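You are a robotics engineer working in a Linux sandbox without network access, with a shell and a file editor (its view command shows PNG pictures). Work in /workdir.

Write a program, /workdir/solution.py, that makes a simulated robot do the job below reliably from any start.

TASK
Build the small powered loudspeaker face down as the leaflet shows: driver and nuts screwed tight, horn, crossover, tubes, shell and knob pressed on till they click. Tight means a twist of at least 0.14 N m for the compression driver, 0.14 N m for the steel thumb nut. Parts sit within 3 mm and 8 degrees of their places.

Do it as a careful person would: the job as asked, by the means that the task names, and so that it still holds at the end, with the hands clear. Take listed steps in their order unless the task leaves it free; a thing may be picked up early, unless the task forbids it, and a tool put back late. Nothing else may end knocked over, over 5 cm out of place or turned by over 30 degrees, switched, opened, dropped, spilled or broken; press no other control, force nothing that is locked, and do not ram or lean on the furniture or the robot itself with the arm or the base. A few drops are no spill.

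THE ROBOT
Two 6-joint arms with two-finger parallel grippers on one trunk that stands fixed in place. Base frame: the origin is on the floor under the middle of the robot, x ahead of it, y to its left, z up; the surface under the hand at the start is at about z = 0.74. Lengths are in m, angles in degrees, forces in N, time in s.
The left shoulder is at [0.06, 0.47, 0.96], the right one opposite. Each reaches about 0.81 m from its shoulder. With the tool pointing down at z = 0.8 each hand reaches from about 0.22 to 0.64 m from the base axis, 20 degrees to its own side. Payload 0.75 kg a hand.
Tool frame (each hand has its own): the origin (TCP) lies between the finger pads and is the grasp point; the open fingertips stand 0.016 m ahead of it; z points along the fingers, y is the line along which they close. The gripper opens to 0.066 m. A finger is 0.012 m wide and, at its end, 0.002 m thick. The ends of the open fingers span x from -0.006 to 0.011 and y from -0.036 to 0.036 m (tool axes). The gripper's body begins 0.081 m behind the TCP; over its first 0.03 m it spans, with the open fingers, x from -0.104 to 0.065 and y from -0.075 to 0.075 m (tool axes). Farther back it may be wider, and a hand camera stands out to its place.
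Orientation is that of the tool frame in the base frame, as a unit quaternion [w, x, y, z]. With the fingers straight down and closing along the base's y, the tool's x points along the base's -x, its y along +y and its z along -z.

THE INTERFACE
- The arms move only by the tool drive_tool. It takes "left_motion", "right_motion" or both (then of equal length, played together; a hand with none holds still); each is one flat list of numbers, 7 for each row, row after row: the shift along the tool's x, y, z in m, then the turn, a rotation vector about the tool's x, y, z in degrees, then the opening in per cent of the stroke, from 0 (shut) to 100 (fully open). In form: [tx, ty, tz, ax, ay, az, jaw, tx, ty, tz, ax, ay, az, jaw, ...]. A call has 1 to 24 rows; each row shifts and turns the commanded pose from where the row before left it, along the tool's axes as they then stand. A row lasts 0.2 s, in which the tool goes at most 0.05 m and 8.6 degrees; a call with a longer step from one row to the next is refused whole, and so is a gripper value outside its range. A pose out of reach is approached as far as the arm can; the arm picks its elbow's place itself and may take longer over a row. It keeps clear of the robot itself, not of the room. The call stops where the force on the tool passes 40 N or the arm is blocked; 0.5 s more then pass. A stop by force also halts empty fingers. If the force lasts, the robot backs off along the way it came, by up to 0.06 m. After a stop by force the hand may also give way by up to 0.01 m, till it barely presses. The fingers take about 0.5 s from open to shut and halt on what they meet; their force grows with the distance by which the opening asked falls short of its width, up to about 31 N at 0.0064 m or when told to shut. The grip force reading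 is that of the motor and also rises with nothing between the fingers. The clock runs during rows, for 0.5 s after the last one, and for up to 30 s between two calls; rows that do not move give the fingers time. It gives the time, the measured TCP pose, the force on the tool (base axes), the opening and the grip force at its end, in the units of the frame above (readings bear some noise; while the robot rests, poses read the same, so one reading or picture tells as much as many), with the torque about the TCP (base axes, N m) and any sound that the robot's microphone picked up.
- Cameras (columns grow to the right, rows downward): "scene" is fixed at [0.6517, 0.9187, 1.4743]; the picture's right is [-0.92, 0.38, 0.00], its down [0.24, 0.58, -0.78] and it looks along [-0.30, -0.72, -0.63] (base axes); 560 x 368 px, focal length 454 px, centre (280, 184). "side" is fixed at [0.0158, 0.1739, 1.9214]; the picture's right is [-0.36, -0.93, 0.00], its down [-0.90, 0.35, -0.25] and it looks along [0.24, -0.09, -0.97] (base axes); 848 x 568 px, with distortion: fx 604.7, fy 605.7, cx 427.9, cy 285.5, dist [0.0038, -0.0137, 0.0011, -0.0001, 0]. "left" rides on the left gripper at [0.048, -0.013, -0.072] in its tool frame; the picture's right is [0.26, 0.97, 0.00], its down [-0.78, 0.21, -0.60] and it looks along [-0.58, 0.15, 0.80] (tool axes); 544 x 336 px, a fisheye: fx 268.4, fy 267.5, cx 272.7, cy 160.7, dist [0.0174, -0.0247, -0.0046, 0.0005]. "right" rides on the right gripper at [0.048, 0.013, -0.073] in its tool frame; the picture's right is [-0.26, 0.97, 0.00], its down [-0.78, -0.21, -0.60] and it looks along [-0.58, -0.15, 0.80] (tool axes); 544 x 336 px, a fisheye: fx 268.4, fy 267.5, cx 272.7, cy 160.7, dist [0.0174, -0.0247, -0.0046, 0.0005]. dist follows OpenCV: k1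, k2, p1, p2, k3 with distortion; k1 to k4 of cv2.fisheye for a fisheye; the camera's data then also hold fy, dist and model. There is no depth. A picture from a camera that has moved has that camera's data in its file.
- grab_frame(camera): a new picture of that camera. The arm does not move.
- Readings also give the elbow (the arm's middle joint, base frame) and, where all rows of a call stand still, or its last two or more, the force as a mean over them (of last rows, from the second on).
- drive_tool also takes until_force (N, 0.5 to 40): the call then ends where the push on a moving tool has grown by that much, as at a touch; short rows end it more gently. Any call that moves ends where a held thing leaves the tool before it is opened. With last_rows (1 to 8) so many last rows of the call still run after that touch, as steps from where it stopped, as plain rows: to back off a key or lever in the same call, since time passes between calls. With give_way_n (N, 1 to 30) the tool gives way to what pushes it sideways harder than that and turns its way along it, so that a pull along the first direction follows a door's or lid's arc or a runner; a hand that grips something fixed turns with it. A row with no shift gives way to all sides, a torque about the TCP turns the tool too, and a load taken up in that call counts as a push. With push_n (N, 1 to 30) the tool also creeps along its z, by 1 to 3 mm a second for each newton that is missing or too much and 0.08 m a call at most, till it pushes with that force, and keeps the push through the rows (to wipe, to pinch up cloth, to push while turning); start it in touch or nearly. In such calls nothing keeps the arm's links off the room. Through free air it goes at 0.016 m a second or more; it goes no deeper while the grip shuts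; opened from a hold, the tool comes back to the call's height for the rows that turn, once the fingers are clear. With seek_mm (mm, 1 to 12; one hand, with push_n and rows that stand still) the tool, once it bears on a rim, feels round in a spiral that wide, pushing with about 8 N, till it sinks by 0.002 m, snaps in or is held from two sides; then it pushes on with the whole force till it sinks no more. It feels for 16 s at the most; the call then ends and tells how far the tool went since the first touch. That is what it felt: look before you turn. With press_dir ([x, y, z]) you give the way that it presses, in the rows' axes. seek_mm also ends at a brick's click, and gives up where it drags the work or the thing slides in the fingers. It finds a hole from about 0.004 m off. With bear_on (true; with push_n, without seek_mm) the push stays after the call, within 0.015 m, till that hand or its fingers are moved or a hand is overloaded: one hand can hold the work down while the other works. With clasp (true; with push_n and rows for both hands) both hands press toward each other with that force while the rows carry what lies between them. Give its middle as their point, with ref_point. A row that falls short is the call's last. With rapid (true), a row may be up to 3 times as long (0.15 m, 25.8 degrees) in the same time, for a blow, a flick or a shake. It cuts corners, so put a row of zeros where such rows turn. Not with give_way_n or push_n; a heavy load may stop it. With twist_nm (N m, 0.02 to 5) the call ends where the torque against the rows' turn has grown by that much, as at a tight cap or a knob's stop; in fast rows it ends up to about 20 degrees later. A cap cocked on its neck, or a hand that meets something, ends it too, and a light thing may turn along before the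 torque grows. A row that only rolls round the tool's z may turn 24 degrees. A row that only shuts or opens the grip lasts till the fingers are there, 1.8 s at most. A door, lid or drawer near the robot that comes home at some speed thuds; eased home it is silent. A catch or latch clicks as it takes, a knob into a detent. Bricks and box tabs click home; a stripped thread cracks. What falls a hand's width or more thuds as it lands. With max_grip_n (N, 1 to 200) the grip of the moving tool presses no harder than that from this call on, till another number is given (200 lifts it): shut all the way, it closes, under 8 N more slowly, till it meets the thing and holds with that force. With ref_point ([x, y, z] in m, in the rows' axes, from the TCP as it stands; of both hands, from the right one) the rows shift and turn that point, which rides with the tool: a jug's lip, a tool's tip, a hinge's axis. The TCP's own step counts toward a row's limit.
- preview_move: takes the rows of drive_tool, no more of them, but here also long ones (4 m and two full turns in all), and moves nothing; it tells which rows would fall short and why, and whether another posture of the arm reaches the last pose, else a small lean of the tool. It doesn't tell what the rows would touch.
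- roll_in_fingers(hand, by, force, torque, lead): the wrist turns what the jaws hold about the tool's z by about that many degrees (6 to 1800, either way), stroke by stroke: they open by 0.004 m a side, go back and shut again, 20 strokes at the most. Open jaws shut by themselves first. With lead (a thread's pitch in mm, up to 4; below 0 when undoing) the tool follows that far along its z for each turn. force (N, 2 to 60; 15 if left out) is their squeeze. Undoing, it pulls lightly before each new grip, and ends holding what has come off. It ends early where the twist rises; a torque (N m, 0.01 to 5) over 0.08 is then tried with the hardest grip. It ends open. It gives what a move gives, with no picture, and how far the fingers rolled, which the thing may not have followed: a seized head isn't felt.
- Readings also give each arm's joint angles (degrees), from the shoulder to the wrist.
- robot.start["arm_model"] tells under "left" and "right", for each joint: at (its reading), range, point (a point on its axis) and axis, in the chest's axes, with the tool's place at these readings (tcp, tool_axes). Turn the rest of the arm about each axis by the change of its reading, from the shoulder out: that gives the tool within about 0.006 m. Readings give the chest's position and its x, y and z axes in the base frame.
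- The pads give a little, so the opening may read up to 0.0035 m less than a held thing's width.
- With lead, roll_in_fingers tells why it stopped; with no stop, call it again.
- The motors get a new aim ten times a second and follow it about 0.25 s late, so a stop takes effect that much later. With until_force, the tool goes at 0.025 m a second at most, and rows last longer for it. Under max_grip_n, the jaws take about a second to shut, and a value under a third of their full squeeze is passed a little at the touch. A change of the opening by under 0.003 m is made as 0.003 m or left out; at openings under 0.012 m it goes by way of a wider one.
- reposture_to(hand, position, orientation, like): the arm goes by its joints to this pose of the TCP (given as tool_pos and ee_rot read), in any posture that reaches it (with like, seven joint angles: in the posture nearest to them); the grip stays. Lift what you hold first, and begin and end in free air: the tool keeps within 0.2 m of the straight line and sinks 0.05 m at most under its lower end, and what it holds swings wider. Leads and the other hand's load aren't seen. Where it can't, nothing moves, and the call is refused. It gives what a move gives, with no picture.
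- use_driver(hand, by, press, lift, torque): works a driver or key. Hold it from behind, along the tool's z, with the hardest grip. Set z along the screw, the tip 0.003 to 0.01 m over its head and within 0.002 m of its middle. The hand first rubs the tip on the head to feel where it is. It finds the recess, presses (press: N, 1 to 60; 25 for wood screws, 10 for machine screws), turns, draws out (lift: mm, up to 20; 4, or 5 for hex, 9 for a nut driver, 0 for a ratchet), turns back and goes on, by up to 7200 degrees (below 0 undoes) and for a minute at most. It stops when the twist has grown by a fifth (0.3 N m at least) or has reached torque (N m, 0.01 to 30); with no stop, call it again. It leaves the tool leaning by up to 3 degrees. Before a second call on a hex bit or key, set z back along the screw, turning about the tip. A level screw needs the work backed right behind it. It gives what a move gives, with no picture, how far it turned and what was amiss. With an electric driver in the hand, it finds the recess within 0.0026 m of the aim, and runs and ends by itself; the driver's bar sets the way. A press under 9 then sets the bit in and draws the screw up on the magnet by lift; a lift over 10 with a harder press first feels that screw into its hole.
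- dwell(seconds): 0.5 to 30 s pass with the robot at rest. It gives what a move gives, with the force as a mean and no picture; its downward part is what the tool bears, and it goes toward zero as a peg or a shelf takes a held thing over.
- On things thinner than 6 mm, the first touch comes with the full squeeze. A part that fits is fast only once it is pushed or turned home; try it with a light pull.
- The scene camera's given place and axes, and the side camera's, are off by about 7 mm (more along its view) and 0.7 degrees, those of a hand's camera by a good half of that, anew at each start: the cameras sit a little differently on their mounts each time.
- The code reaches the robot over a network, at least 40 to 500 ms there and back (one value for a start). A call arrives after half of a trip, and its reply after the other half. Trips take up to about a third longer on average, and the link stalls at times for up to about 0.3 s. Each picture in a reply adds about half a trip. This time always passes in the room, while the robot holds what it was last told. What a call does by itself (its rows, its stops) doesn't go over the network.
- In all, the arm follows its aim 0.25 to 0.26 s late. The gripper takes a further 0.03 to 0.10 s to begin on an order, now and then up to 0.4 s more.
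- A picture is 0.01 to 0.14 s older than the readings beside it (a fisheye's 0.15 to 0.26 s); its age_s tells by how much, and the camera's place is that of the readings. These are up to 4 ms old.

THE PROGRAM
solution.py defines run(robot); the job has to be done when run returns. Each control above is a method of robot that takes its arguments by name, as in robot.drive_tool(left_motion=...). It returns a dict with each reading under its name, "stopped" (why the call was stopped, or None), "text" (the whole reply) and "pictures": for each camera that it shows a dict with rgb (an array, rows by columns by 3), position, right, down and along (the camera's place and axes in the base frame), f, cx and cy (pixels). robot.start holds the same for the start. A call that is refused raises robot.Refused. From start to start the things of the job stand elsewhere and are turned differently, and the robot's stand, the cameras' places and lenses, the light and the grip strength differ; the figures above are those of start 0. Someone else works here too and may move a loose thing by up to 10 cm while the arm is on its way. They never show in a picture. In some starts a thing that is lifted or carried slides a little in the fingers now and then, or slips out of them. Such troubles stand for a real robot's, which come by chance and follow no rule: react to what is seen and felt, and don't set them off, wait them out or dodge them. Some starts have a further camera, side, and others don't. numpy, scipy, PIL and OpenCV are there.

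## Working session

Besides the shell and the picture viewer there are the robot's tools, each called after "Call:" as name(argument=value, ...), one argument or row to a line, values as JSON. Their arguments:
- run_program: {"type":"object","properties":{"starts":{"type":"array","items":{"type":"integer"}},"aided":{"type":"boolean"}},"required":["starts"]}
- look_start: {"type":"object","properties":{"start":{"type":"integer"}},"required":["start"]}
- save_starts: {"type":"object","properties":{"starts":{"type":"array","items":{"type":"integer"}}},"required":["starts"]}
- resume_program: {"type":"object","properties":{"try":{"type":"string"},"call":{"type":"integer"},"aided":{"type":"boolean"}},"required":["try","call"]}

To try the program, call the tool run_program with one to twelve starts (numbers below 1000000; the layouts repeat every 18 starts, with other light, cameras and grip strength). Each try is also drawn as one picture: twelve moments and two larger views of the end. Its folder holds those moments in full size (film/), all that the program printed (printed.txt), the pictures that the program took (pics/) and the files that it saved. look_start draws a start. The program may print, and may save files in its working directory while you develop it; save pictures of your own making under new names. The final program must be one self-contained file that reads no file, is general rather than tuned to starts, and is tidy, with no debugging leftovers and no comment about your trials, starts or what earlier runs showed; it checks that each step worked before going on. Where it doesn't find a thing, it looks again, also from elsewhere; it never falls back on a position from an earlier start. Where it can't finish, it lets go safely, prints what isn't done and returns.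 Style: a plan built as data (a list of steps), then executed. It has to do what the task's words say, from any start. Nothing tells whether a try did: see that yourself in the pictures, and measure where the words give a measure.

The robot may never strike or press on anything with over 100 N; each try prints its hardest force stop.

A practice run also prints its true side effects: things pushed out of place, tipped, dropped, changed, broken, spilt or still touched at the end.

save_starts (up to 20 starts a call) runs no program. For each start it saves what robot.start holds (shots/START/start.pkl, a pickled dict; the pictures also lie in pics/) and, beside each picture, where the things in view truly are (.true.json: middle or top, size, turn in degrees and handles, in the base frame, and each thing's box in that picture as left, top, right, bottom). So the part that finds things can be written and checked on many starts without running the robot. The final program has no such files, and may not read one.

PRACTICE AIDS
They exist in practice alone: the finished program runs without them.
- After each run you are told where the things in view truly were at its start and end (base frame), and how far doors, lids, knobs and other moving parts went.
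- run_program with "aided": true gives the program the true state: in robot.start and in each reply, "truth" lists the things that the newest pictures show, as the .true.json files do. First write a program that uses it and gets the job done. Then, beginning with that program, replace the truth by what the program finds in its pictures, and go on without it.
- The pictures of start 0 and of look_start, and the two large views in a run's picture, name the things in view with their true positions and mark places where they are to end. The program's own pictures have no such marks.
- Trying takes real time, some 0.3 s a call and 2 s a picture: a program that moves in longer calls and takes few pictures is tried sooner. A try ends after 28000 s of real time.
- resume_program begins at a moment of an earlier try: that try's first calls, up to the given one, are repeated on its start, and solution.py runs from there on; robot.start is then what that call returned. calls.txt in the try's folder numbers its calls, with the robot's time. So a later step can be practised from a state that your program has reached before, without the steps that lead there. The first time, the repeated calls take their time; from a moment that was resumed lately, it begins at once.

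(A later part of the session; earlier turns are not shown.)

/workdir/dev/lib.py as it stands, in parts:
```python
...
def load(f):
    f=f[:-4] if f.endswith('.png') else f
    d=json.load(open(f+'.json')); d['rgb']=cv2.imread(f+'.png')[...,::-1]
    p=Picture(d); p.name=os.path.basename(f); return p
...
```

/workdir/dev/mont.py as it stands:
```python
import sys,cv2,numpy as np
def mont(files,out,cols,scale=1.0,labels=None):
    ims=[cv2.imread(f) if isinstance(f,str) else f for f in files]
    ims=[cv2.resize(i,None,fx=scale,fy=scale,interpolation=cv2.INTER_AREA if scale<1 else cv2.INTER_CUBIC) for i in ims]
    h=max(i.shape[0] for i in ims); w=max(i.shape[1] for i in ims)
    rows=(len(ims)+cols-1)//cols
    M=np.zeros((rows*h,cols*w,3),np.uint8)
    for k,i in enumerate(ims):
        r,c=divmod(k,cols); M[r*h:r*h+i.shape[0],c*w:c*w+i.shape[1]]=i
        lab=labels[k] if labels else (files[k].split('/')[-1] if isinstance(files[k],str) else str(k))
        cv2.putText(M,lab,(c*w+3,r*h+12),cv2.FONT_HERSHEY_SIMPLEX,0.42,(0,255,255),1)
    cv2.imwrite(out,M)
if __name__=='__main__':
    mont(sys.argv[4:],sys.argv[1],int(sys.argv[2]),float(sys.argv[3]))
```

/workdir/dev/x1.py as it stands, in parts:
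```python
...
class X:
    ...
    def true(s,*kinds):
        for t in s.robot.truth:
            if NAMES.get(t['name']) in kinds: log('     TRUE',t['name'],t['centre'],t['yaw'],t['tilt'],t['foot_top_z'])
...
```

```bash
cd /workdir; cat src/d_vision.py src/e_kinematics.py src/f_belief.py
```

```text
# ---------------------------------------------------------------- pictures

class Picture:
    """One picture with its lens and the camera pose that came with it."""

    def __init__(self, data):
        self.rgb = np.asarray(data["rgb"], np.float32)
        self.smooth = cv2.GaussianBlur(self.rgb, (0, 0), 0.6)
        self.height, self.width = self.rgb.shape[:2]
        self.focal = np.array([data["f"], data.get("fy", data["f"])])
        self.centre = np.array([data["cx"], data["cy"]]) - 0.5
        self.fisheye = data.get("model") == "fisheye"
        self.dist = np.r_[data.get("dist", np.zeros(5))]
        u, _, vt = np.linalg.svd(np.c_[data["right"], data["down"], data["along"]])
        self.read = pose(data["position"], u @ vt)
        self.pose = self.read
        self.usable = np.ones((self.height, self.width), np.uint8)
        if self.fisheye:
            rows, columns = np.indices(self.usable.shape)
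            self.usable[np.hypot(columns - self.centre[0], rows - self.centre[1]) > 0.5 * self.width - 4] = 0
        self.usable[:2] = self.usable[-2:] = self.usable[:, :2] = self.usable[:, -2:] = 0

    def bend(self, r):
        """Distorted radius of the angle (fisheye) or tangent (other lenses) r."""
        k, s = self.dist, r * r
        return r * (1 + s * (k[0] + s * (k[1] + (s * (k[2] + s * k[3]) if self.fisheye else 0))))

    def project(self, points):
        """Pixels of points in the camera frame; far outside the picture for those behind it."""
        side = np.maximum(np.hypot(points[..., 0], points[..., 1]), 1e-9)
        angle = np.arctan2(side, points[..., 2])
        limit = 1.3 if self.fisheye else 0.9
        radius = self.bend(np.minimum(angle, limit) if self.fisheye else np.tan(np.minimum(angle, limit)))
        radius = radius + np.maximum(angle - limit, 0)
        return points[..., :2] * (radius / side)[..., None] * self.focal + self.centre

    def rays(self, pixels):
        flat = (np.asarray(pixels, float) - self.centre) / self.focal
        radius = np.maximum(np.linalg.norm(flat, axis=-1), 1e-9)
        r = np.minimum(radius, 1.3)
        for _ in range(5):
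            r = np.minimum(r * radius / self.bend(r), 1.3)
        angle = r if self.fisheye else np.arctan(r)
        return np.concatenate([flat * (np.sin(angle) / radius)[..., None], np.cos(angle)[..., None]], -1)

    def sample(self, image, pixels, how=cv2.INTER_LINEAR):
        grid = np.asarray(pixels, np.float32)
        if grid.size == 0:
            return np.zeros(grid.shape[:-1] + image.shape[2:], image.dtype)
        flat = grid.reshape(-1, 2)
        flat = np.pad(flat, ((0, -len(flat) % 512), (0, 0))).reshape(-1, 512, 2)
        values = cv2.remap(image, flat, None, how, borderMode=cv2.BORDER_CONSTANT)
        return values.reshape(-1, *image.shape[2:])[:grid.size // 2].reshape(grid.shape[:-1] + image.shape[2:])

    def sees(self, pixels):
        return self.sample(self.usable, pixels, cv2.INTER_NEAREST) > 0


def cast_all(bodies, rays):
    """First hits of camera rays on bodies, which are pairs of a shape and its pose in the camera frame."""
    depth, material, face = np.full(len(rays), np.inf), np.zeros(len(rays), int), np.zeros(len(rays), int)
    for shape, place in bodies:
        t, m, f = shape.cast(inverse(place)[:3, 3], rays @ place[:3, :3])
        nearer = t < depth
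        depth[nearer], material[nearer], face[nearer] = t[nearer], m[nearer], f[nearer]
    return depth, material, face


class Edges:
    """The edges of one body that a picture should show, and the picture's edges found across them."""

    def __init__(self, picture, shape, place, others=(), spacing=3.0, backdrop="table"):
        self.picture, self.place = picture, place
        eye = inverse(place)[:3, 3]
        near = np.linalg.norm(np.clip(eye, shape.corners.min(0), shape.corners.max(0)) - eye)
        points, directions = shape.outline(eye, spacing * max(near, 0.07) / picture.focal[0])
        seen = apply(place, points)
        pixels = picture.project(seen)
        tangent = picture.project(seen + 1e-4 * directions @ place[:3, :3].T) - pixels
        distance = np.linalg.norm(seen, axis=1)
        keep = picture.sees(pixels) & (np.linalg.norm(tangent, axis=1) > 0.3e-4 * picture.focal[0] / distance)
        points, seen, pixels, distance = points[keep], seen[keep], pixels[keep], distance[keep]
        normal = unit(tangent[keep]) @ np.array([[0.0, 1.0], [-1.0, 0.0]])
        rays = np.vstack([unit(seen), picture.rays(pixels - 0.7 * normal), picture.rays(pixels + 0.7 * normal)])
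        depth, material, face = (a.reshape(3, -1) for a in cast_all([(shape, place), *others], rays))
        material = np.where(np.isfinite(depth), material, MATERIALS.index(backdrop))
        alike = material[1] == material[2]
        with np.errstate(invalid="ignore"):
            gap = np.abs(depth[1] - depth[2]) > 4 * MM
        keep = (depth[0] > distance - 0.6 * MM) & (~alike | (face[1] != face[2]))
        keep &= np.isfinite(depth[1:]).any(0) & (depth[1:].min(0) > distance - 6 * MM)
        self.points, self.seen, self.pixels, self.normal = points[keep], seen[keep], pixels[keep], normal[keep]
        self.material, self.distance = material[1:, keep], distance[keep]
        change = PALETTE[self.material[1]] - PALETTE[self.material[0]]
        self.signed = np.linalg.norm(np.nan_to_num(change), axis=1) > 50
        self.change = unit(np.nan_to_num(change))
        self.weight = np.where(self.signed, 1.0, np.where(alike[keep], np.where(gap[keep], 0.3, 0.2), 0.7))
        slopes = [(picture.project(self.seen + 1e-5 * axis) - self.pixels) / 1e-5 for axis in np.eye(3)]
        by_shift = np.stack([(s * self.normal).sum(1) for s in slopes], 1) @ place[:3, :3]
        self.jacobian = np.c_[by_shift, np.cross(self.points, by_shift)]

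    def __len__(self):
        return len(self.points)

    def rate(self, slope, level):
        """How much a colour slope across each edge looks like that edge, from 0 to 1."""
        size = np.linalg.norm(slope, axis=-1)
        along = np.maximum(np.einsum("n...c,nc->n...", slope, self.change), 0)
        signed = self.signed.reshape((-1,) + (1,) * (size.ndim - 1))
        strength = np.where(signed, along * along / np.maximum(size, 1e-6), size) / (2.5 + 0.03 * level)
        return strength ** 2 / (1 + strength ** 2), size

    def search(self, reach):
        """Finds the likeliest edges within reach pixels along each normal."""
        steps = np.arange(-reach - 2, reach + 3.0)
        line = self.pixels[:, None] + steps[None, :, None] * self.normal[:, None]
        tangent = (self.normal @ np.array([[0.0, -1.0], [1.0, 0.0]]))[:, None]
        profile = sum(self.picture.sample(self.picture.smooth, line + k * tangent) for k in (-1, 0, 1)) / 3
        usable = self.picture.sees(line)
        score, size = self.rate((profile[:, 2:] - profile[:, :-2]) / 2, profile[:, 1:-1].mean(-1))
        before, here, after = size[:, :-2], size[:, 1:-1], size[:, 2:]
        peak = (here >= before) & (here > after) & usable[:, :-4] & usable[:, 4:]
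        fine = steps[2:-2] + np.where(peak, 0.5 * (before - after) / np.minimum(before - 2 * here + after, -1e-6), 0)
        score = np.where(peak, score[:, 1:-1], 0)
        best = np.argsort(-score, axis=1)[:, :4]
        self.offsets, self.scores = np.take_along_axis(fine, best, 1), np.take_along_axis(score, best, 1)
        return self

    def match(self, moved, blur):
        """Offsets still to go and their weights, when the edges have moved so far along their normals."""
        miss = self.offsets - moved[:, None]
        share = self.scores * np.exp(-0.5 * (miss / blur) ** 2)
        total = share.sum(1)
        return (share * miss).sum(1) / np.maximum(total, 1e-9), self.weight * total / (total + 0.15)

    def support(self, blur=1.0):
        """Share of the expected edges that the picture shows."""
        if not len(self):
            return 0.0
        found = (self.scores * np.exp(-0.5 * (self.offsets / blur) ** 2)).max(1)
        return float(found @ self.weight / self.weight.sum())


class Fit:
    """Fits values with a normal prior to pictures.

    scene_of(values) lists views; a view is (picture, bodies to fit, other bodies, backdrop).
    """

    def __init__(self, scene_of, cov, spacing=4.0):
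        self.scene_of, self.root, self.spacing = scene_of, np.linalg.cholesky(cov), spacing
        self.x = np.zeros(len(cov))
        base = [inverse(p) for p in self.places(self.x)]
        self.trust = np.ones(len(base))
        self.chain = np.array([[small_step(b @ p) for b, p in zip(base, self.places(1e-3 * axis))]
                               for axis in np.eye(len(cov))]) / 1e-3

    def places(self, x):
        return [place for view in self.scene_of(self.root @ x) for _, place in view[1]]

    def expected(self, spacing):
        return [Edges(picture, *body, [*bodies[:i], *bodies[i + 1:], *others], spacing, backdrop)
                for picture, bodies, others, backdrop in self.scene_of(self.root @ self.x)
                for i, body in enumerate(bodies)]

    def slopes(self, edges):
        return [e.jacobian @ self.chain[:, i].T for i, e in enumerate(edges)]

    def shift(self, edges, shifts):
        """Starts afresh from the likeliest values that move each body's edges by its shift in pixels."""
        information, pull = np.eye(len(self.x)), np.zeros(len(self.x))
        for e, slope, shift in zip(edges, self.slopes(edges), shifts):
            information += slope.T @ slope / max(len(e), 1)
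            pull += slope.T @ (e.normal @ shift) / max(len(e), 1)
        self.x = np.linalg.solve(information, pull)

    def refine(self, reaches):
        for reach in reaches:
            self.edges = [e.search(reach) for e in self.expected(self.spacing * (1.5 if reach > 5 else 1))]
            slopes, step = self.slopes(self.edges), np.zeros(len(self.x))
            for blur in np.geomspace(max(0.6 * reach, 0.8), max(0.2 * reach, 0.6), 8):
                information, pull = np.eye(len(step)), -(self.x + step)
                for e, slope, trust in zip(self.edges, slopes, self.trust):
                    miss, weight = e.match(slope @ step, blur)
                    weight = trust * weight / (1.5 * max(blur, 1.0)) ** 2 / (1 + e.weight.sum() / 120)
                    information += slope.T @ (slope * weight[:, None])
                    pull += slope.T @ (weight * miss)
                step += np.linalg.solve(information, pull)
            self.x = self.x + step
        for e, slope in zip(self.edges, slopes):
            e.offsets = e.offsets - (slope @ step)[:, None]
        self.values, self.cov = self.root @ self.x, self.root @ np.linalg.inv(information) @ self.root.T
        return self


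def small_step(a):
    return np.r_[a[:3, 3], (a[2, 1] - a[1, 2]) / 2, (a[0, 2] - a[2, 0]) / 2, (a[1, 0] - a[0, 1]) / 2]


def best_shifts(edges, reach, stride=2, count=3):
    """Shifts in pixels, best first, that lay the expected edges on those of the picture, with their scores."""
    picture = edges[0].picture
    blurred = cv2.GaussianBlur(picture.rgb, (0, 0), 0.6 * stride)
    gradient = [cv2.Sobel(blurred, cv2.CV_32F, *order, ksize=1) * 0.5 * picture.usable[..., None]
                for order in ((1, 0), (0, 1))]
    steps = np.arange(-(reach // stride), reach // stride + 1) * stride
    shifts = np.stack(np.meshgrid(steps, steps), -1)
    total = np.zeros(shifts.shape[:2])
    for e in edges:
        where = e.pixels[:, None, None] + shifts
        slope = sum(picture.sample(g, where) * e.normal[:, k, None, None, None].astype(np.float32)
                    for k, g in enumerate(gradient))
        score, _ = e.rate(0.7 * slope, picture.sample(blurred.mean(-1), where))
        total += np.tensordot(e.weight, score, 1)
    total /= max(sum(e.weight.sum() for e in edges), 1e-6)
    peaks = np.argwhere(total >= cv2.dilate(total, np.ones((3, 3))))
    peaks = sorted(peaks, key=lambda p: -total[p[0], p[1]])[:count]
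    return [(shifts[r, c].astype(float), float(total[r, c])) for r, c in peaks]


# ---------------------------------------------------------------- kinematics

DOWN = np.diag([-1.0, 1.0, -1.0])
TURNING = (0, 1, 3, 4, 5, 6)
REACH = 0.597


class Kinematics:
    """Six joints: base, shoulder, elbow, forearm roll, wrist and tool roll, in radians, alike for both arms."""

    def __init__(self, model, chest):
        points, at = np.array(model["point"]), np.radians(model["at"])
        self.shoulder = points[1] + chest
        self.signs = np.array([1, 1, 1, 1, 1, 1.0])
        self.signs[[0, 3, 5]] = np.sign(model["axis"][0][2])
        upper = points[3] - points[1]
        self.upper, self.fore = norm(upper), norm(points[5] - points[3])
        self.hand = norm(model["tcp"] - points[5])
        self.crook = np.arcsin(upper @ about("z", np.degrees(at[0] * self.signs[0]))[:, 0] / self.upper) - at[1]
        self.limits = np.sort(np.radians(model["range"])[list(TURNING)] * self.signs[:, None], 1)

    def chain(self, q):
        """The tool's pose, and a point and the axis of each joint."""
        links = ((0, 0, 0), self.upper * np.array([np.sin(self.crook), 0, np.cos(self.crook)]), (0, 0, self.fore),
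                 (0, 0, 0), (0, 0, self.hand), (0, 0, 0))
        rotation, position, points, axes = np.eye(3), self.shoulder, [], []
        for angle, axis, link in zip(q, np.eye(3)[[2, 1, 1, 2, 1, 2]], links):
            points.append(position)
            axes.append(rotation @ axis)
            rotation = rotation @ turn(axis * angle)
            position = position + rotation @ link
        return pose(position, rotation), np.array(points), np.array(axes)

    def forward(self, q):
        return self.chain(q)[0]

    def weight(self, q, load=0.0):
        """Torque of gravity on each joint, with a load in kg at the TCP."""
        tool, points, axes = self.chain(q)
        masses = np.array([0.8, 0.75, 0.8, load])
        centres = np.array([(points[1] + points[2]) / 2, (points[2] + points[4]) / 2,
                            0.55 * points[4] + 0.45 * tool[:3, 3], tool[:3, 3]])
        borne = masses * (np.arange(6)[:, None] <= (1, 2, 4, 5))
        arms = borne @ centres - borne.sum(1)[:, None] * points
        return 9.81 * (axes[:, 1] * arms[:, 0] - axes[:, 0] * arms[:, 1])

    def wrist(self, tool):
        """From the shoulder to the wrist."""
        return tool[..., :3, 3] - self.hand * tool[..., :3, 2] - self.shoulder

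    def stretch(self, tool):
        return np.linalg.norm(self.wrist(tool), axis=-1)

    def solve(self, tool):
        """Joint angles with the elbow up and the forearm rolled least; a far pose gives a straight arm."""
        x, y, z = np.moveaxis(self.wrist(tool), -1, 0)
        base = np.arctan2(y, x)
        cosine = (x * x + y * y + z * z - self.upper ** 2 - self.fore ** 2) / (2 * self.upper * self.fore)
        bend = np.arccos(np.clip(cosine, -1, 1))
        lean = np.arctan2(np.hypot(x, y), z) - np.arctan2(self.fore * np.sin(bend), self.upper + self.fore * np.cos(bend))
        across = np.stack([-np.sin(base), np.cos(base), 0 * base], -1)
        along = np.stack([np.cos(base) * np.sin(lean + bend), np.sin(base) * np.sin(lean + bend), np.cos(lean + bend)], -1)
        rest = np.stack([np.cross(across, along), across, along], -2) @ tool[..., :3, :3]
        side = np.where(rest[..., 0, 2] >= 0, 1.0, -1.0)
        return np.stack([base, lean - self.crook, bend + self.crook,
                         np.arctan2(side * rest[..., 1, 2], side * rest[..., 0, 2]),
                         side * np.arccos(np.clip(rest[..., 2, 2], -1, 1)),
                         np.arctan2(side * rest[..., 2, 1], -side * rest[..., 2, 0])], -1)

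    def strain(self, tool):
        """How awkward tool poses are; infinite where they are out of reach or near a limit or a singular posture."""
        q, stretch = self.solve(tool), self.stretch(tool)
        margin = np.degrees(np.minimum(q - self.limits[:, 0], self.limits[:, 1] - q).min(-1))
        twist, bend = np.degrees(np.abs(q[..., 3])), np.degrees(q[..., 4])
        lean = np.degrees(np.arccos(np.clip(-tool[..., 2, 2], -1, 1)))
        cost = (np.maximum(stretch - 0.55, 0) / 0.025) ** 2 + (lean / 30) ** 2 + (twist / 45) ** 2
        cost = cost + (np.maximum(30 - bend, 0) / 15) ** 2 + (np.maximum(20 - margin, 0) / 12) ** 2
        return np.where((stretch < REACH) & (margin > 7) & (twist < 80) & (bend > 10), cost, np.inf)


def tool_of(reply, hand):
    w, x, y, z = reply[hand + "_ee_rot"]
    return pose(reply[hand + "_tool_pos"], Rotation.from_quat([x, y, z, w]).as_matrix())


# ---------------------------------------------------------------- belief

TABLE = 0.74


def spread_of(shift, degrees):
    return np.r_[np.broadcast_to(shift, 3) * MM, np.radians(np.broadcast_to(degrees, 3))]


class Belief:
    """One normal distribution over the errors of both arms and of the poses of all things."""

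    def __init__(self):
        self.mean, self.cov = np.zeros(0), np.zeros((0, 0))

    def add(self, spread):
        slot = np.arange(len(spread)) + len(self.mean)
        self.mean, self.cov = np.pad(self.mean, (0, len(slot))), np.pad(self.cov, (0, len(slot)))
        self.loosen(slot, spread)
        return slot

    def loosen(self, slot, spread, keep=1.0):
        self.mean[slot] *= keep
        self.cov[slot] *= keep
        self.cov[:, slot] *= keep
        self.cov[slot, slot] += np.square(spread) + 1e-12

    def revise(self, slot, step, cov):
        """Takes over a better estimate of some values, and what follows from it for the others."""
        before = self.cov[np.ix_(slot, slot)]
        gain = np.linalg.solve(before, self.cov[slot]).T
        self.mean = self.mean + gain @ step
        self.cov = self.cov + gain @ (cov - before) @ gain.T
        self.cov = (self.cov + self.cov.T) / 2 + 1e-14 * np.eye(len(self.mean))


class Thing:
    """A part that rests on the table or rides on a hand or on another part."""

    def __init__(self, belief, kind, place, spread):
        self.belief, self.kind, self.shape = belief, kind, SHAPES[kind]
        self.slot = belief.add(spread)
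        self.parent, self.anchor = None, place

    def pose(self, values=None):
        step = (self.belief.mean if values is None else values)[self.slot]
        local = pose(self.anchor[:3, 3] + step[:3], turn(step[3:]) @ self.anchor[:3, :3])
        return self.parent.pose(values) @ local if self.parent else local

    def slots(self):
        return [*self.slot, *(self.parent.slots() if self.parent else ())]

    def put(self, parent, anchor, spread):
        self.parent, self.anchor = parent, anchor
        self.belief.loosen(self.slot, spread, keep=0.0)
```

```bash
cd /workdir; cat src/g_arm.py src/h_eyes.py
```

```text
# ---------------------------------------------------------------- arms

STROKE = 0.066
SOFTNESS = np.radians([0.17, 0.168, 0.168, 0.6, 0.6, 0.0])
FRICTION = np.radians([0.24, 0.09, 0.06, 0.12, 0.05, 0.2])
LOAD_FRICTION = np.radians([0.0, 0.088, 0.1, 0.1, 0.1, 0.0])
SLACK = np.radians([0.07, 0.07, 0.07, 0.15, 0.15, 0.25])
MOST_ROWS = 24


class Trouble(Exception):
    """A step did not go as it should."""


class Arm:
    """One arm: where it truly is by its readings and their estimated errors, and how to get it somewhere."""

    def __init__(self, robot, belief, hand):
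        start = robot.start
        self.robot, self.belief, self.hand = robot, belief, hand
        self.kinematics = Kinematics(start["arm_model"][hand], np.array(start["chest position"]))
        self.mount = inverse(tool_of(start, hand)) @ Picture(start["pictures"][hand]).read
        self.offsets = belief.add(np.radians([0.9, 0.9, 1.2, 2.5, 2.2, 3.2]))
        self.sag = belief.add(np.radians([0.03, 0.06]))
        self.stand = belief.add(spread_of(2.0, (0.25, 0.25, 0.01)))
        self.reach = belief.add(np.array([0.3, 0.3, 1.5]) * MM)
        self.slack = belief.add(SLACK)
        self.seat = belief.add(spread_of(3.0, 0.3))
        self.held, self.load, self.jaw = None, 0.0, 100.0
        self.q = self.kinematics.solve(tool_of(start, hand))
        self.way = np.zeros(6)
        self.note(start)

    def note(self, reply):
        q = self.kinematics.solve(tool_of(reply, self.hand))
        moved = np.degrees(np.abs(q - self.q)).max()
        keep = np.exp(-moved / 12) * (0.85 if moved > 0.15 else 1.0)
        self.belief.loosen(self.slack, SLACK * np.sqrt(1 - keep ** 2), keep)
        self.q, self.opening, self.reply = q, reply[self.hand + "_grip_width"], reply
        self.torque = self.kinematics.weight(q, self.load)

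    def slots(self):
        return [*self.offsets, *self.sag, *self.stand, *self.reach, *self.slack]

    def frames(self, values, torque):
        """Joint errors, and the errors before the shoulder and after the last joint."""
        errors = values[self.offsets] + values[self.slack]
        errors[1:3] += values[self.sag] * torque[1:3]
        shoulder = self.kinematics.shoulder
        return errors, pose(shoulder) @ nudge(values[self.stand]) @ pose(-shoulder), pose(values[self.reach])

    def pose(self, values=None):
        errors, before, after = self.frames(self.belief.mean if values is None else values, self.torque)
        return before @ self.kinematics.forward(self.q + errors) @ after

    def camera_seat(self, values=None):
        step = (self.belief.mean if values is None else values)[self.seat]
        return pose(step[:3]) @ self.mount @ pose(rotation=turn(step[3:]))

    def camera(self, values=None):
        return self.pose(values) @ self.camera_seat(values)

    def joints_for(self, tool):
        """What the joints read when the tool is truly there."""
        torque = self.kinematics.weight(self.kinematics.solve(tool), self.load)
        errors, before, after = self.frames(self.belief.mean, torque)
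        return self.kinematics.solve(inverse(before) @ tool @ inverse(after)) - errors

    def lead(self, q, way):
        """How far the command is ahead of joints that move this way."""
        torque = self.kinematics.weight(q, self.load)
        return way * (FRICTION + LOAD_FRICTION * np.abs(torque)) - SOFTNESS * torque

    def call(self, control, **arguments):
        reply = getattr(self.robot, control)(**arguments)
        self.note(reply)
        return reply

    def drive(self, rows, **options):
        return self.call("drive_tool", **{self.hand + "_motion": [float(v) for row in rows for v in row]}, **options)

    def follow(self, path, rest=0, **options):
        """Leads the joint readings along a path, with the command ahead by the joints' sag and friction."""
        rows, way, last = [], np.zeros(6), self.q
        command = self.kinematics.forward(self.q + self.lead(self.q, self.way))
        for q in path:
            going = np.abs(q - last) > np.radians(0.06)
            way, last = np.where(going, np.sign(q - last), way), np.where(going, q, last)
            step = inverse(command) @ self.kinematics.forward(q + self.lead(q, way))
            rows += split_step(step, self.jaw)
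            command = command @ step
        rows += [[0] * 6 + [self.jaw]] * rest
        self.way = way
        for first in range(0, len(rows), MOST_ROWS):
            reply = self.drive(rows[first:first + MOST_ROWS], **options)
            if reply["stopped"]:
                break
        return reply

    def path_to(self, tool, start, stride, degrees=7.0):
        """Joint path on which the wrist goes straight and the tool turns about the vertical as far as it can."""
        kinematics, goal = self.kinematics, self.joints_for(tool)
        a, b = kinematics.forward(start), kinematics.forward(goal)
        change = b[:3, :3] @ a[:3, :3].T
        tilt = rotvec(about("z", -yaw_of(change)) @ change)
        wrists = [p[:3, 3] - kinematics.hand * p[:3, 2] for p in (a, b)]
        rolled = np.degrees(goal[0] - start[0] - goal[5] + start[5] - goal[3] * np.cos(goal[4])
                            + start[3] * np.cos(start[4]))
        yaw = rolled + wrap(yaw_of(change) - rolled)
        count = int(np.ceil(1.25 * max(norm(b[:3, 3] - a[:3, 3]) / stride,
                                       np.hypot(yaw, np.degrees(norm(tilt))) / degrees, 0.1)))
        path = []
        for share in np.arange(1, count + 1) / count:
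            share = 0.5 * share + 0.25 * (1 - np.cos(np.pi * share))
            rotation = about("z", share * yaw) @ turn(share * tilt) @ a[:3, :3]
            wrist = wrists[0] + share * (wrists[1] - wrists[0])
            q = kinematics.solve(pose(wrist + kinematics.hand * rotation[:, 2], rotation))
            expected = start[5] + share * (goal[5] - start[5])
            q[5] = expected + np.radians(wrap(np.degrees(q[5] - expected)))
            path.append(q)
        return path

    def move(self, *tools, stride=0.04, rest=0, **options):
        path = [self.q]
        for tool in tools:
            path += self.path_to(tool, path[-1], stride)
        return self.follow(path[1:], rest, **options)

    def miss(self, tool):
        """Distance and angle from the tool to a pose."""
        step = step_of(inverse(self.pose()) @ tool)
        return norm(step[:3]), float(np.degrees(norm(step[3:])))

    def settle(self, tool, within=0.8 * MM, tries=3):
        for _ in range(tries):
            distance, angle = self.miss(tool)
            if distance < within and angle < 0.7:
                break
            self.move(tool, stride=0.01, rest=1)

    def grip(self, opening, force=200):
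        self.jaw = float(np.clip(100 * opening / STROKE, 0, 100))
        return self.drive([[0] * 6 + [self.jaw]], max_grip_n=force)


def split_step(step, jaw):
    """Rows short enough for the robot that make up a step of the tool."""
    spin = rotvec(step[:3, :3])
    count = int(max(norm(step[:3, 3]) / 0.049, np.degrees(norm(spin)) / 8.5)) + 1
    return [[*(turn(-spin * i / count) @ step[:3, 3] / count), *np.degrees(spin / count), jaw] for i in range(count)]
# ---------------------------------------------------------------- looking

class Eyes:
    """Takes pictures with the hand cameras and fits the belief to them."""

    def __init__(self, robot, belief, things):
        self.robot, self.belief, self.things = robot, belief, things

    def grab(self, arm):
        return Picture(self.robot.grab_frame(camera=arm.hand)["pictures"][arm.hand])

    def fingers(self, arm, values=None):
        tool = inverse(arm.camera_seat(values))
        apart = pose((0, arm.opening / 2, 0))
        return [(FINGER, tool @ apart), (FINGER, tool @ MIRROR @ apart)]

    def in_view(self, arm, picture):
        camera = inverse(arm.camera())
        return [t for t in self.things if picture.sees(picture.project(apply(camera @ t.pose(), t.shape.corners))).any()]

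    def fitter(self, arm, picture, things, others=()):
        slot = np.unique([*arm.slots(), *arm.seat, *(i for t in things for i in t.slots())])

        def scene_of(step):
            values = self.belief.mean.copy()
            values[slot] += step
            camera = inverse(arm.camera(values))
            bodies, rest = ([(t.shape, camera @ t.pose(values)) for t in group] for group in (things, others))
            return [(picture, bodies + self.fingers(arm, values), rest, "table")]

        return slot, Fit(scene_of, self.belief.cov[np.ix_(slot, slot)])

    def find_seat(self, arm, picture):
        """Finds from the fingers how the camera sits on the hand."""
        slot, fit = self.fitter(arm, picture, [])
        results = []
        for offset in np.vstack([np.zeros(3), 4 * MM * np.eye(3), -4 * MM * np.eye(3)]):
            start = np.zeros(len(slot))
            start[np.searchsorted(slot, arm.seat[:3])] = offset
            fit.x = np.linalg.solve(fit.root, start)
            fit.refine((20, 10, 4, 2))
            results.append((support_of(fit.edges), fit.values, fit.cov))
        self.belief.revise(slot, *max(results, key=lambda result: result[0])[1:])

    def absorb(self, arm, picture):
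        """Fits the belief to a picture; gives the edges of each thing that it should show."""
        things = self.in_view(arm, picture)
        slot, fit = self.fitter(arm, picture, things)
        edges = fit.expected(9.0)
        doubts = [np.sqrt(np.square(slope).sum(1).mean()) if len(slope) else 0.0 for slope in fit.slopes(edges)]
        loose = [i for i, thing in enumerate(things) if thing is not arm.held and len(edges[i])]
        doubt = np.median([doubts[i] for i in loose]) if loose else 0.0
        results = []
        if doubt > 3.5:
            for shift, _ in best_shifts([edges[i] for i in loose], int(min(4 * doubt, 45)), 3, 2):
                fit.shift(edges, [shift * (i in loose) for i in range(len(edges))])
                results.append((support_of(fit.refine((12, 6, 3)).edges), fit.x, fit.edges))
            _, fit.x, fit.edges = max(results, key=lambda result: result[0])
        else:
            fit.refine((8, 4))
        fit.trust[:len(things)] = [e.support() > 0.3 and e.weight.sum() > 8 for e in fit.edges[:len(things)]]
        self.last = fit.refine((2,)).edges
        self.belief.revise(slot, fit.values, fit.cov)
        return {thing: e for thing, e in zip(things, fit.edges) if len(e)}

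    def look(self, arm):
        return self.absorb(arm, self.grab(arm))


def support_of(edges):
    return sum(e.support() * e.weight.sum() for e in edges) / max(sum(e.weight.sum() for e in edges), 1e-6)
```

```bash
cd /workdir; cat dev/lib.py dev/harness.py dev/x1.py dev/last.sh solution.py
```

```text
"""dev loader: executes the src modules in one namespace"""
import glob,json,pickle,sys,time,os
for _f in sorted(glob.glob('/workdir/src/*.py')):
    exec(compile(open(_f).read(),_f,'exec'),globals())
from mont import mont
np.set_printoptions(suppress=True,precision=3,linewidth=200)
def load(f):
    f=f[:-4] if f.endswith('.png') else f
    d=json.load(open(f+'.json')); d['rgb']=cv2.imread(f+'.png')[...,::-1]
    p=Picture(d); p.name=os.path.basename(f); return p
def draw(pic,edges,scale=2,crop=None,matches=False):
    im=cv2.resize(pic.rgb.astype(np.uint8)[...,::-1],None,fx=scale,fy=scale,interpolation=cv2.INTER_CUBIC)
    for e in edges:
        ok=(e.scores*np.exp(-.5*e.offsets**2)).max(1)>0.3 if hasattr(e,'scores') and len(e) else np.ones(len(e),bool)
        for p,o in zip(e.pixels,ok):
            cv2.circle(im,tuple(np.rint(((p+.5)*scale-.5)*8).astype(int)),6,(255,255,0) if o else (0,0,255),-1,cv2.LINE_AA,3)
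    if crop is not None: im=im[max(0,int(crop[1]*scale)):int(crop[3]*scale),max(0,int(crop[0]*scale)):int(crop[2]*scale)]
    return im
def ortho(pic,place,z,x0,x1,y0,y1,res):
    """view of plane z (mm) of a body; place = body in camera; x right, y up"""
    X,Y=np.meshgrid(np.arange(x0,x1,res),np.arange(y1,y0,-res))
    P=np.stack([X,Y,0*X+z],-1)*MM
    im=pic.sample(pic.rgb,pic.project(apply(place,P)),cv2.INTER_CUBIC).clip(0,255).astype(np.uint8)[...,::-1].copy()
    for x in range(int(np.ceil(x0/10))*10,int(x1),10):
        for y in range(int(np.ceil(y0/10))*10,int(y1),10):
            cv2.circle(im,(int((x-x0)/res),int((y1-y)/res)),2 if x%50==0 and y%50==0 else 1,(0,0,255) if x%50==0 and y%50==0 else (255,255,0),-1)
    return im
def shots(run):
    """pictures of a run (needs log.pkl) with the last readings before each"""
    log=pickle.load(open(f'/workdir/runs/{run}/log.pkl','rb'))
    files=sorted(f for f in glob.glob(f'/workdir/runs/{run}/pics/*.png') if '/000_' not in f)
    out=[];last=log[0][2]
    for n,kw,r in log[1:]:
        if 'left_tool_pos' in r: last=r
        if n=='grab_frame':
            p=load(files[len(out)]); p.hand=kw['camera']; p.reply=last; p.truth=r.get('truth'); out.append(p)
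    return out,log
from scipy.spatial import cKDTree
def _outline(shape,eye,spacing,ref):
    """outline of shape with the sample counts of ref"""
    key=round(np.log(spacing)*4); spacing=np.exp(key/4); parts=[]
    def line(a,b,a0,b0):
        n=max(1,int(round(norm(b0-a0)/spacing))); return a+(np.arange(n)[:,None]+.5)/n*(b-a)
    for (a,b),(a0,b0) in zip(shape.lines,ref.lines): parts.append(line(a,b,a0,b0))
    for (x,y,z,r),r0 in zip(shape.rings,ref.rings):
        n=max(8,int(2*np.pi*r0[3]/spacing)); a=np.arange(n)*2*np.pi/n
        parts.append(np.c_[x+r*np.cos(a),y+r*np.sin(a),z+0*a])
    def ends(c,side):
        x,y,r0,r1,z0,z1,_=c; away=np.hypot(eye[0]-x,eye[1]-y); at=r0+(r1-r0)*(eye[2]-z0)/(z1-z0)
        a=np.arctan2(eye[1]-y,eye[0]-x)+side*np.arccos(np.clip(at/away,-1,1))
        return [np.array([x+r*np.cos(a),y+r*np.sin(a),z]) for r,z in((r0,z0),(r1,z1))], z1-z0>1.5e-3 and abs(at)<away
    for c,c0 in zip(shape.cones,ref.cones):
        for side in(-1,1):
            e0,ok=ends(c0,side)
            if ok: parts.append(line(*ends(c,side)[0],*e0))
    return np.vstack(parts)
def fit_model(make,params,scene_of,spread,start=None,reaches=(6,4,3,2,2),spacing=3.0):
    """params: name->(value,sigma) ; scene_of(shape,x)"""
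    names=[n for n in params if params[n][1]>0]; sig=np.array([params[n][1] for n in names]); ns=len(names)
    spread=np.asarray(spread,float); x=np.zeros(ns+len(spread))
    if start is not None: x[ns:]=start/spread
    def vals(u): 
        d={n:v[0] for n,v in params.items()}; d.update({n:params[n][0]+s*a for n,s,a in zip(names,sig,u)}); return d
    for reach in reaches:
        sh=make(**vals(x[:ns])); shs=[make(**vals(x[:ns]+0.02*np.eye(ns)[k])) for k in range(ns)]
        pl=lambda v:[p for view in scene_of(sh,v*spread) for _,p in view[1]]
        ed=[];own=[]
        for pic,bodies,others,bd in scene_of(sh,x[ns:]*spread):
            for i,b in enumerate(bodies):
                ed.append(Edges(pic,*b,[*bodies[:i],*bodies[i+1:],*others],spacing,bd).search(reach)); own.append(b[0] is sh)
        base=[inverse(p) for p in pl(x[ns:])]
        chain=np.array([[small_step(b@p) for b,p in zip(base,pl(x[ns:]+1e-3*a))] for a in np.eye(len(spread))])/1e-3
        slopes=[]
        for i,e in enumerate(ed):
            J=np.zeros((len(e),ns))
            if own[i] and len(e):
                eye=inverse(e.place)[:3,3]; near=norm(np.clip(eye,sh.corners.min(0),sh.corners.max(0))-eye); sp=spacing*max(near,.07)/e.picture.focal[0]
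                idx=cKDTree(_outline(sh,eye,sp,sh)).query(e.points)[1]
                for k in range(ns): J[:,k]=((_outline(shs[k],eye,sp,sh)[idx]-e.points)*e.jacobian[:,:3]).sum(1)/0.02
            slopes.append(np.c_[J,e.jacobian@chain[:,i].T])
        step=np.zeros(len(x))
        for blur in np.geomspace(max(.6*reach,.8),max(.2*reach,.6),8):
            I,g=np.eye(len(x)),-(x+step)
            for e,s in zip(ed,slopes):
                m,w=e.match(s@step,blur); w=w/(1.2*max(blur,1))**2; I+=s.T@(s*w[:,None]); g+=s.T@(w*m)
            step+=np.linalg.solve(I,g)
        x=x+step
    sd=np.sqrt(np.diag(np.linalg.inv(I)))[:ns]*sig; v=vals(x[:ns])
    print(' '.join(f'{n}={v[n]:.2f}({s:.2f})' for n,s in zip(names,sd)))
    return v,x[ns:]*spread,ed
"""dev harness: logging wrapper, truth helpers"""
from lib import *
NAMES={'speaker baffle':'baffle','woofer':'woofer','amplifier plate':'amplifier','tweeter horn':'horn','compression driver':'driver','crossover board':'crossover','steel thumb nut':'nut','yellow volume knob':'knob','red port tube':'tube','rear shell':'shell'}
def true_pose(t):
    x,y,z=t['centre']; n=NAMES[t['name']]
    if n=='tube' and t['tilt']>45: return flat_pose(x,y,z,t['yaw'])@pose(rotation=about('x',90))@pose((0,0,-.0275))
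    T=flat_pose(x,y,t['foot_top_z'][0] if t['foot_top_z'][0]>.742 else .74,t['yaw'])
    return T@pose((-.015,0,0)) if n=='shell' else T
def start_truth(s):
    th={}
    for c in('side','scene','left','right'):
        for t in json.load(open(f'/workdir/shots/{s%18}/pics/000_{c}.true.json'))['things']:
            if t['name'] in NAMES: th[(t['name'],tuple(t['centre']))]=t
    return [(NAMES[t['name']],true_pose(t)) for t in th.values()]
def start_no(): return int(os.getcwd().split('start')[-1].split('_')[0])
def truth_of(rep):
    t=rep.get('truth') or []
    return t['things'] if isinstance(t,dict) else t
LOG=None
def log(*a):
    global LOG
    if LOG is None: LOG=open('log.txt','a')
    print(*a,file=LOG,flush=True)
import re
def extra(text):
    return ' | '.join(l for l in text.split('\n') if l and not re.match(r'(stopped in|left_|right_|chest|clock|left joints allow|right joints allow|truth)',l))[:600]
class Rec:
    def __init__(s,robot,n=0):
        s.r=robot; s.log=[]; s.start=robot.start; s.Refused=robot.Refused; s.n=n; s.truth=truth_of(robot.start)
    def __getattr__(s,name):
        if name.startswith('__'): raise AttributeError(name)
        def f(**kw):
            r=getattr(s.r,name)(**kw); s.n+=1
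            s.log.append((name,kw,{k:v for k,v in r.items() if k!='pictures'}))
            if name=='grab_frame': s.truth=truth_of(r)
            else:
                h=kw.get('hand') or ('left' if 'left_motion' in kw else 'right')
                o={k:(len(v)//7 if k.endswith('motion') else np.round(v,2).tolist() if not isinstance(v,str) else v) for k,v in kw.items()}
                log(f"  #{s.n} t={r.get('clock')} {name} {o} pos={r.get(h+'_tool_pos')} F={r.get(h+'_wrist_force')} M={r.get(h+'_moment')} w={r.get(h+'_grip_width')} g={r.get(h+'_finger_force')} {'STOP '+str(r['stopped']) if r['stopped'] else ''} {extra(r['text'])}")
            return r
        return f
def fmt(T): 
    return f"({T[0,3]*1e3:.1f},{T[1,3]*1e3:.1f},{T[2,3]*1e3:.1f}) yaw {yaw_of(T):.1f} tilt {angle_between(T[:3,2],UP):.1f}"
_absorb=Eyes.absorb
def absorb(self,arm,picture,*a,**k):
    t=time.process_time(); r=_absorb(self,arm,picture,*a,**k); n=getattr(self.robot,'n',0)
    os.makedirs('fit',exist_ok=True); cv2.imwrite(f'fit/{n:04d}_{arm.hand}.jpg',draw(picture,self.last),[cv2.IMWRITE_JPEG_QUALITY,88])
    log(f"  #{n} look {arm.hand} {time.process_time()-t:.2f}s",' '.join(f'{t.kind}:{e.support():.2f}/{e.weight.sum():.0f}' for t,e in r.items()),'fingers %.2f'%support_of(self.last[-2:]))
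    return r
Eyes.absorb=absorb
from harness import *
def grasp(az,tilt,z,flip=False,xy=(0,0)):
    return pose((xy[0],xy[1],z),about('z',az)@about('y',-tilt)@DOWN@about('z',180*flip))
def up(T,d): return pose((0,0,d))@T
class X:
    def __init__(s,robot):
        s.robot=Rec(robot); s.B=Belief(); s.arms={h:Arm(s.robot,s.B,h) for h in('left','right')}
        s.things=[Thing(s.B,k,T,spread_of((1,1,.2),(.1,.1,1))) for k,T in start_truth(start_no())]
        s.E=Eyes(s.robot,s.B,s.things)
        for h,a in s.arms.items():
            p=Picture(robot.start['pictures'][h]); s.E.find_seat(a,p); s.E.absorb(a,p)
    def save(s):
        r=s.robot; n=r.n; s.n=n
        for o in (s,s.E,*s.arms.values()): o.robot=None
        s.E.last=None
        for a in s.arms.values(): a.reply={k:v for k,v in a.reply.items() if k!='pictures'}
        pickle.dump(s,open(f'cp{n}.pkl','wb')); log('CHECKPOINT',n); print('cp',n)
        for o in (s,s.E,*s.arms.values()): o.robot=r
    @staticmethod
    def restore(robot,f):
        s=pickle.load(open(f,'rb')); r=Rec(robot,s.n)
        for o in (s,s.E,*s.arms.values()): o.robot=r
        return s
    def get(s,k,near=None):
        c=[t for t in s.things if t.kind==k]
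        return c[0] if near is None else min(c,key=lambda t:norm(t.pose()[:2,3]-near))
    def park(s,a):
        sg=1 if a.hand=='left' else -1
        T=a.pose(); a.move(up(T,max(0,.96-T[2,3])),pose((.30,.42*sg,1.0),about('z',-15*sg)@DOWN))
    def view(s,a,target,az,tilt,dist):
        R=about('z',az)@about('y',-tilt)@DOWN; seat=a.camera_seat(); d=unit(R@seat[:3,:3]@(0,-.1,1))
        T=pose(np.array(target)-dist*d-R@seat[:3,3],R)
        if a.kinematics.stretch(T)>.598: log('far',T[:3,3]); return
        a.move(T,rest=1); return s.look(a)
    def look(s,a):
        r=s.E.look(a)
        if a.held: log('     held est',fmt(a.held.pose()),'in hand',(step_of(a.held.anchor)[:3]*1e3).round(1),(s.B.mean[a.held.slot]*[1e3,1e3,1e3,57.3,57.3,57.3]).round(1))
        return r
    def true(s,*kinds):
        for t in s.robot.truth:
            if NAMES.get(t['name']) in kinds: log('     TRUE',t['name'],t['centre'],t['yaw'],t['tilt'],t['foot_top_z'])
    def calibrate(s):
        L,R=s.arms['left'],s.arms['right']; b=s.get('baffle').pose()[:3,3]
        for a,o,sg in((L,R,1),(R,L,-1)):
            s.park(o)
            for az,tilt,dist in((-45,-10,.33),(-100,0,.30),(10,0,.28),(-45,20,.2)): s.view(a,b+(0,.05*sg,0),az*sg,tilt,dist)
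    def pick(s,a,t,G,width,opening=None,force=200,lift=.05):
        T=t.pose()@G; a.jaw=100*min(1,(opening or width+.02)/STROKE)
        back=lambda T,d:T@pose((0,0,-d))
        a.move(up(a.pose(),max(0,.92-a.pose()[2,3])),up(back(T,.06),max(0,.92-back(T,.06)[2,3])),back(T,.06),rest=1); s.look(a)
        T=t.pose()@G; a.move(back(T,.03),stride=.02,rest=1); s.look(a)
        T=t.pose()@G; a.move(T,stride=.012); a.settle(T); log('miss',a.miss(T)); s.look(a)
        a.grip(0,force); a.drive([[0]*6+[0]]*2); s.look(a)
        rel=inverse(a.pose())@t.pose(); log('  grasp error mm',((rel-inverse(G))[:3,3]*1e3).round(1))
        t.put(a,rel,spread_of((1,1,1),(1.5,2,1.5))); a.held=t
        a.move(up(a.pose(),lift),stride=.015,rest=1); s.look(a); s.true(t.kind)
    def hold_at(s,a,goal): return goal@inverse(inverse(a.pose())@a.held.pose())
    def align(s,a,goal_of,n=3):
        for i in range(n):
            T=s.hold_at(a,goal_of()); a.settle(T,.0006); s.B.loosen(a.held.slot,spread_of(.3,.3)); s.look(a)
            log('   align',(step_of(inverse(goal_of())@a.held.pose())*[1e3,1e3,1e3,57.3,57.3,57.3]).round(1)); s.true(a.held.kind)
            if norm(step_of(inverse(goal_of())@a.held.pose())[:2])<.0007: break
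    def press(s,a,force,rows=3,**kw):
        d=a.kinematics.forward(a.q)[:3,:3].T@(a.kinematics.forward(a.q)[:3,:3]@a.pose()[:3,:3].T@(0,0,-1))
        return a.drive([[0]*6+[a.jaw]]*rows,push_n=force,press_dir=d.tolist(),**kw)
    def release(s,a,parent,width,back=.05):
        t=a.held; T=t.pose(); a.held=None; a.load=0
        t.put(parent,inverse(parent.pose())@T if parent else T,spread_of(1.5,1.5)); a.grip(min(STROKE,width+.012)); a.drive([[0]*6+[a.jaw]])
        a.move(a.pose()@pose((0,0,-back)),stride=.015,rest=1); s.look(a)
def rel(a,b): return (step_of(inverse(a)@b)*[1e3,1e3,1e3,57.3,57.3,57.3]).round(1)
cd /workdir/runs; d=$(ls -d */ | sort | tail -1); echo $d; cut -c1-${1:-420} $d/log.txt
import sys; sys.path.insert(0,'/workdir/dev')
from x1 import *
def run(robot):
    s=X.restore(robot,'/workdir/runs/011_start1/cp78.pkl')
    L,R=s.arms['left'],s.arms['right']; n=L.held
    def chk(): 
        s.E.grab(L); log('     TRUE',[(t['name'][:7],t['centre'],t['yaw'],t['tilt']) for t in s.robot.truth if t['name'][:7] in('steel t','speaker') and t['centre'][0]>.38])
    s.press(L,5,seek_mm=3); chk()
    for i in range(5):
        L.call('roll_in_fingers',hand='left',by=360,force=15,torque=.2,lead=1.0); chk()
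```

```bash
cd /workdir; ls runs; ls start0/pics; ls shots/1/pics; python3 - <<'E'
import json
d=json.load(open('shots/1/pics/000_side.true.json'))
print(d.keys())
for t in d['things']: print(t)
E
```

```text
002_start1
003_start1
004_start1
005_start1
006_start1
007_start0
007_start13
007_start15
007_start8
008_start0
008_start1
009_start1
010_start2
010_start3
011_start1
012_start1
000_left.json
000_left.png
000_right.json
000_right.png
000_scene.json
000_scene.png
000_side.json
000_side.png
000_left.json
000_left.png
000_left.true.json
000_right.json
000_right.png
000_right.true.json
000_scene.json
000_scene.png
000_scene.true.json
000_side.json
000_side.png
000_side.true.json
dict_keys(['time_s', 'things'])
{'name': 'speaker baffle', 'centre': [0.44, 0.03, 0.759], 'size': [0.29, 0.19, 0.038], 'yaw': -90.0, 'tilt': 0, 'foot_top_z': [0.74, 0.778], 'box': [308, 169, 511, 333]}
{'name': 'woofer', 'centre': [0.509, -0.199, 0.768], 'size': [0.12, 0.12, 0.056], 'yaw': -97.0, 'tilt': 0, 'foot_top_z': [0.74, 0.796], 'box': [473, 129, 558, 208]}
{'name': 'amplifier plate', 'centre': [0.556, -0.378, 0.756], 'size': [0.176, 0.12, 0.033], 'yaw': -14.0, 'tilt': 0, 'foot_top_z': [0.74, 0.773], 'box': [554, 60, 641, 157]}
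{'name': 'tweeter horn', 'centre': [0.366, -0.191, 0.762], 'size': [0.06, 0.08, 0.045], 'yaw': -158.0, 'tilt': 0, 'foot_top_z': [0.74, 0.785], 'box': [517, 215, 574, 270]}
{'name': 'compression driver', 'centre': [0.297, -0.333, 0.754], 'size': [0.052, 0.052, 0.028], 'yaw': -109.0, 'tilt': 0, 'foot_top_z': [0.74, 0.768], 'box': [623, 229, 657, 262]}
{'name': 'crossover board', 'centre': [0.283, -0.468, 0.75], 'size': [0.03, 0.11, 0.02], 'yaw': -180.0, 'tilt': 0, 'foot_top_z': [0.74, 0.76], 'box': [679, 206, 744, 245]}
{'name': 'red port tube', 'centre': [0.26, -0.208, 0.753], 'size': [0.027, 0.026, 0.055], 'yaw': -155.0, 'tilt': 90, 'foot_top_z': [0.74, 0.766], 'box': [566, 276, 600, 311]}
{'name': 'red port tube', 'centre': [0.231, -0.045, 0.753], 'size': [0.027, 0.026, 0.055], 'yaw': 16.0, 'tilt': 90, 'foot_top_z': [0.74, 0.766], 'box': [482, 330, 519, 364]}
{'name': 'rear shell', 'centre': [0.439, 0.389, 0.795], 'size': [0.32, 0.19, 0.11], 'yaw': 110.0, 'tilt': 0, 'foot_top_z': [0.74, 0.85], 'box': [86, 214, 318, 431]}
{'name': 'steel thumb nut', 'centre': [0.279, 0.116, 0.751], 'size': [0.021, 0.021, 0.022], 'yaw': 172.0, 'tilt': 0, 'foot_top_z': [0.74, 0.762], 'box': [391, 351, 404, 365]}
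{'name': 'steel thumb nut', 'centre': [0.274, -0.134, 0.751], 'size': [0.021, 0.021, 0.022], 'yaw': -17.0, 'tilt': 0, 'foot_top_z': [0.74, 0.762], 'box': [533, 295, 547, 309]}
{'name': 'steel thumb nut', 'centre': [0.303, -0.08, 0.751], 'size': [0.021, 0.021, 0.022], 'yaw': 109.0, 'tilt': 0, 'foot_top_z': [0.74, 0.762], 'box': [496, 291, 509, 305]}
{'name': 'steel thumb nut', 'centre': [0.369, -0.297, 0.751], 'size': [0.021, 0.021, 0.022], 'yaw': -109.0, 'tilt': 0, 'foot_top_z': [0.74, 0.762], 'box': [595, 208, 610, 223]}
{'name': 'yellow volume knob', 'centre': [0.215, -0.399, 0.748], 'size': [0.022, 0.022, 0.017], 'yaw': 170.0, 'tilt': 0, 'foot_top_z': [0.74, 0.757], 'box': [688, 268, 704, 282]}
{'name': 'leaflet', 'centre': [0.716, 0.031, 0.873], 'size': [0.42, 0.193, 0.265], 'yaw': -93.0, 'tilt': 0, 'foot_top_z': [0.74, 1.005], 'box': [178, -4, 478, 200]}
```

View /workdir/start0/pics/000_side.png

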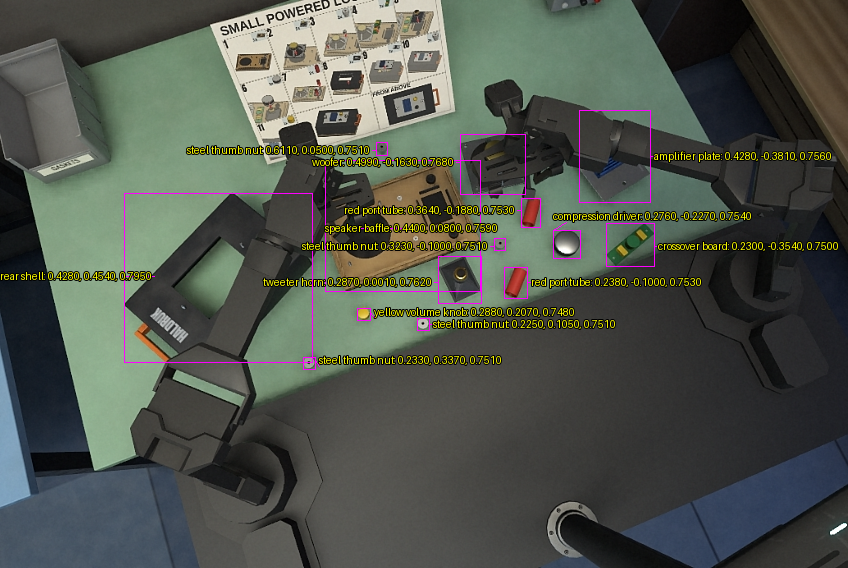

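```bash
cd /workdir; ls shots/5/pics shots/8/pics; python3 dev/mont.py view/a.png 2 1.5 shots/5/pics/000_scene.png shots/8/pics/000_scene.png shots/5/pics/000_left.png shots/8/pics/000_right.png; python3 - <<'E'
import json,glob,pickle
for s in range(18):
    th={}
    for f in glob.glob(f'/workdir/shots/{s}/pics/*.true.json'):
        for t in json.load(open(f))['things']: th[t['name']]=t
    print(s,[(n[:8],t['centre'],t['size'],t['yaw']) for n,t in th.items() if n not in ('speaker baffle','woofer','amplifier plate','tweeter horn','compression driver','crossover board','steel thumb nut','yellow volume knob','red port tube','rear shell')][:3] if s<4 else len(th))
d=pickle.load(open('/workdir/shots/5/start.pkl','rb')); print(d['arm_model']['left']['range'])
E
```

```text
shots/5/pics:
000_left.json
000_left.png
000_left.true.json
000_right.json
000_right.png
000_right.true.json
000_scene.json
000_scene.png
000_scene.true.json
000_side.json
000_side.png
000_side.true.json

shots/8/pics:
000_left.json
000_left.png
000_left.true.json
000_right.json
000_right.png
000_right.true.json
000_scene.json
000_scene.png
000_scene.true.json
000_side.json
000_side.png
000_side.true.json
0 []
1 [('leaflet', [0.716, 0.031, 0.873], [0.42, 0.193, 0.265], -93.0)]
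2 []
3 [('leaflet', [0.765, 0.131, 0.873], [0.42, 0.193, 0.265], -88.0)]
4 10
5 10
6 10
7 10
8 11
9 10
10 10
11 11
12 10
13 11
14 10
15 10
16 10
17 10
[[-175.0, 175.0], [-104.0, 70.0], [0.0, 0.0], [2.0, 178.0], [-175.0, 175.0], [-105.0, 126.0], [-175.0, 175.0]]
```

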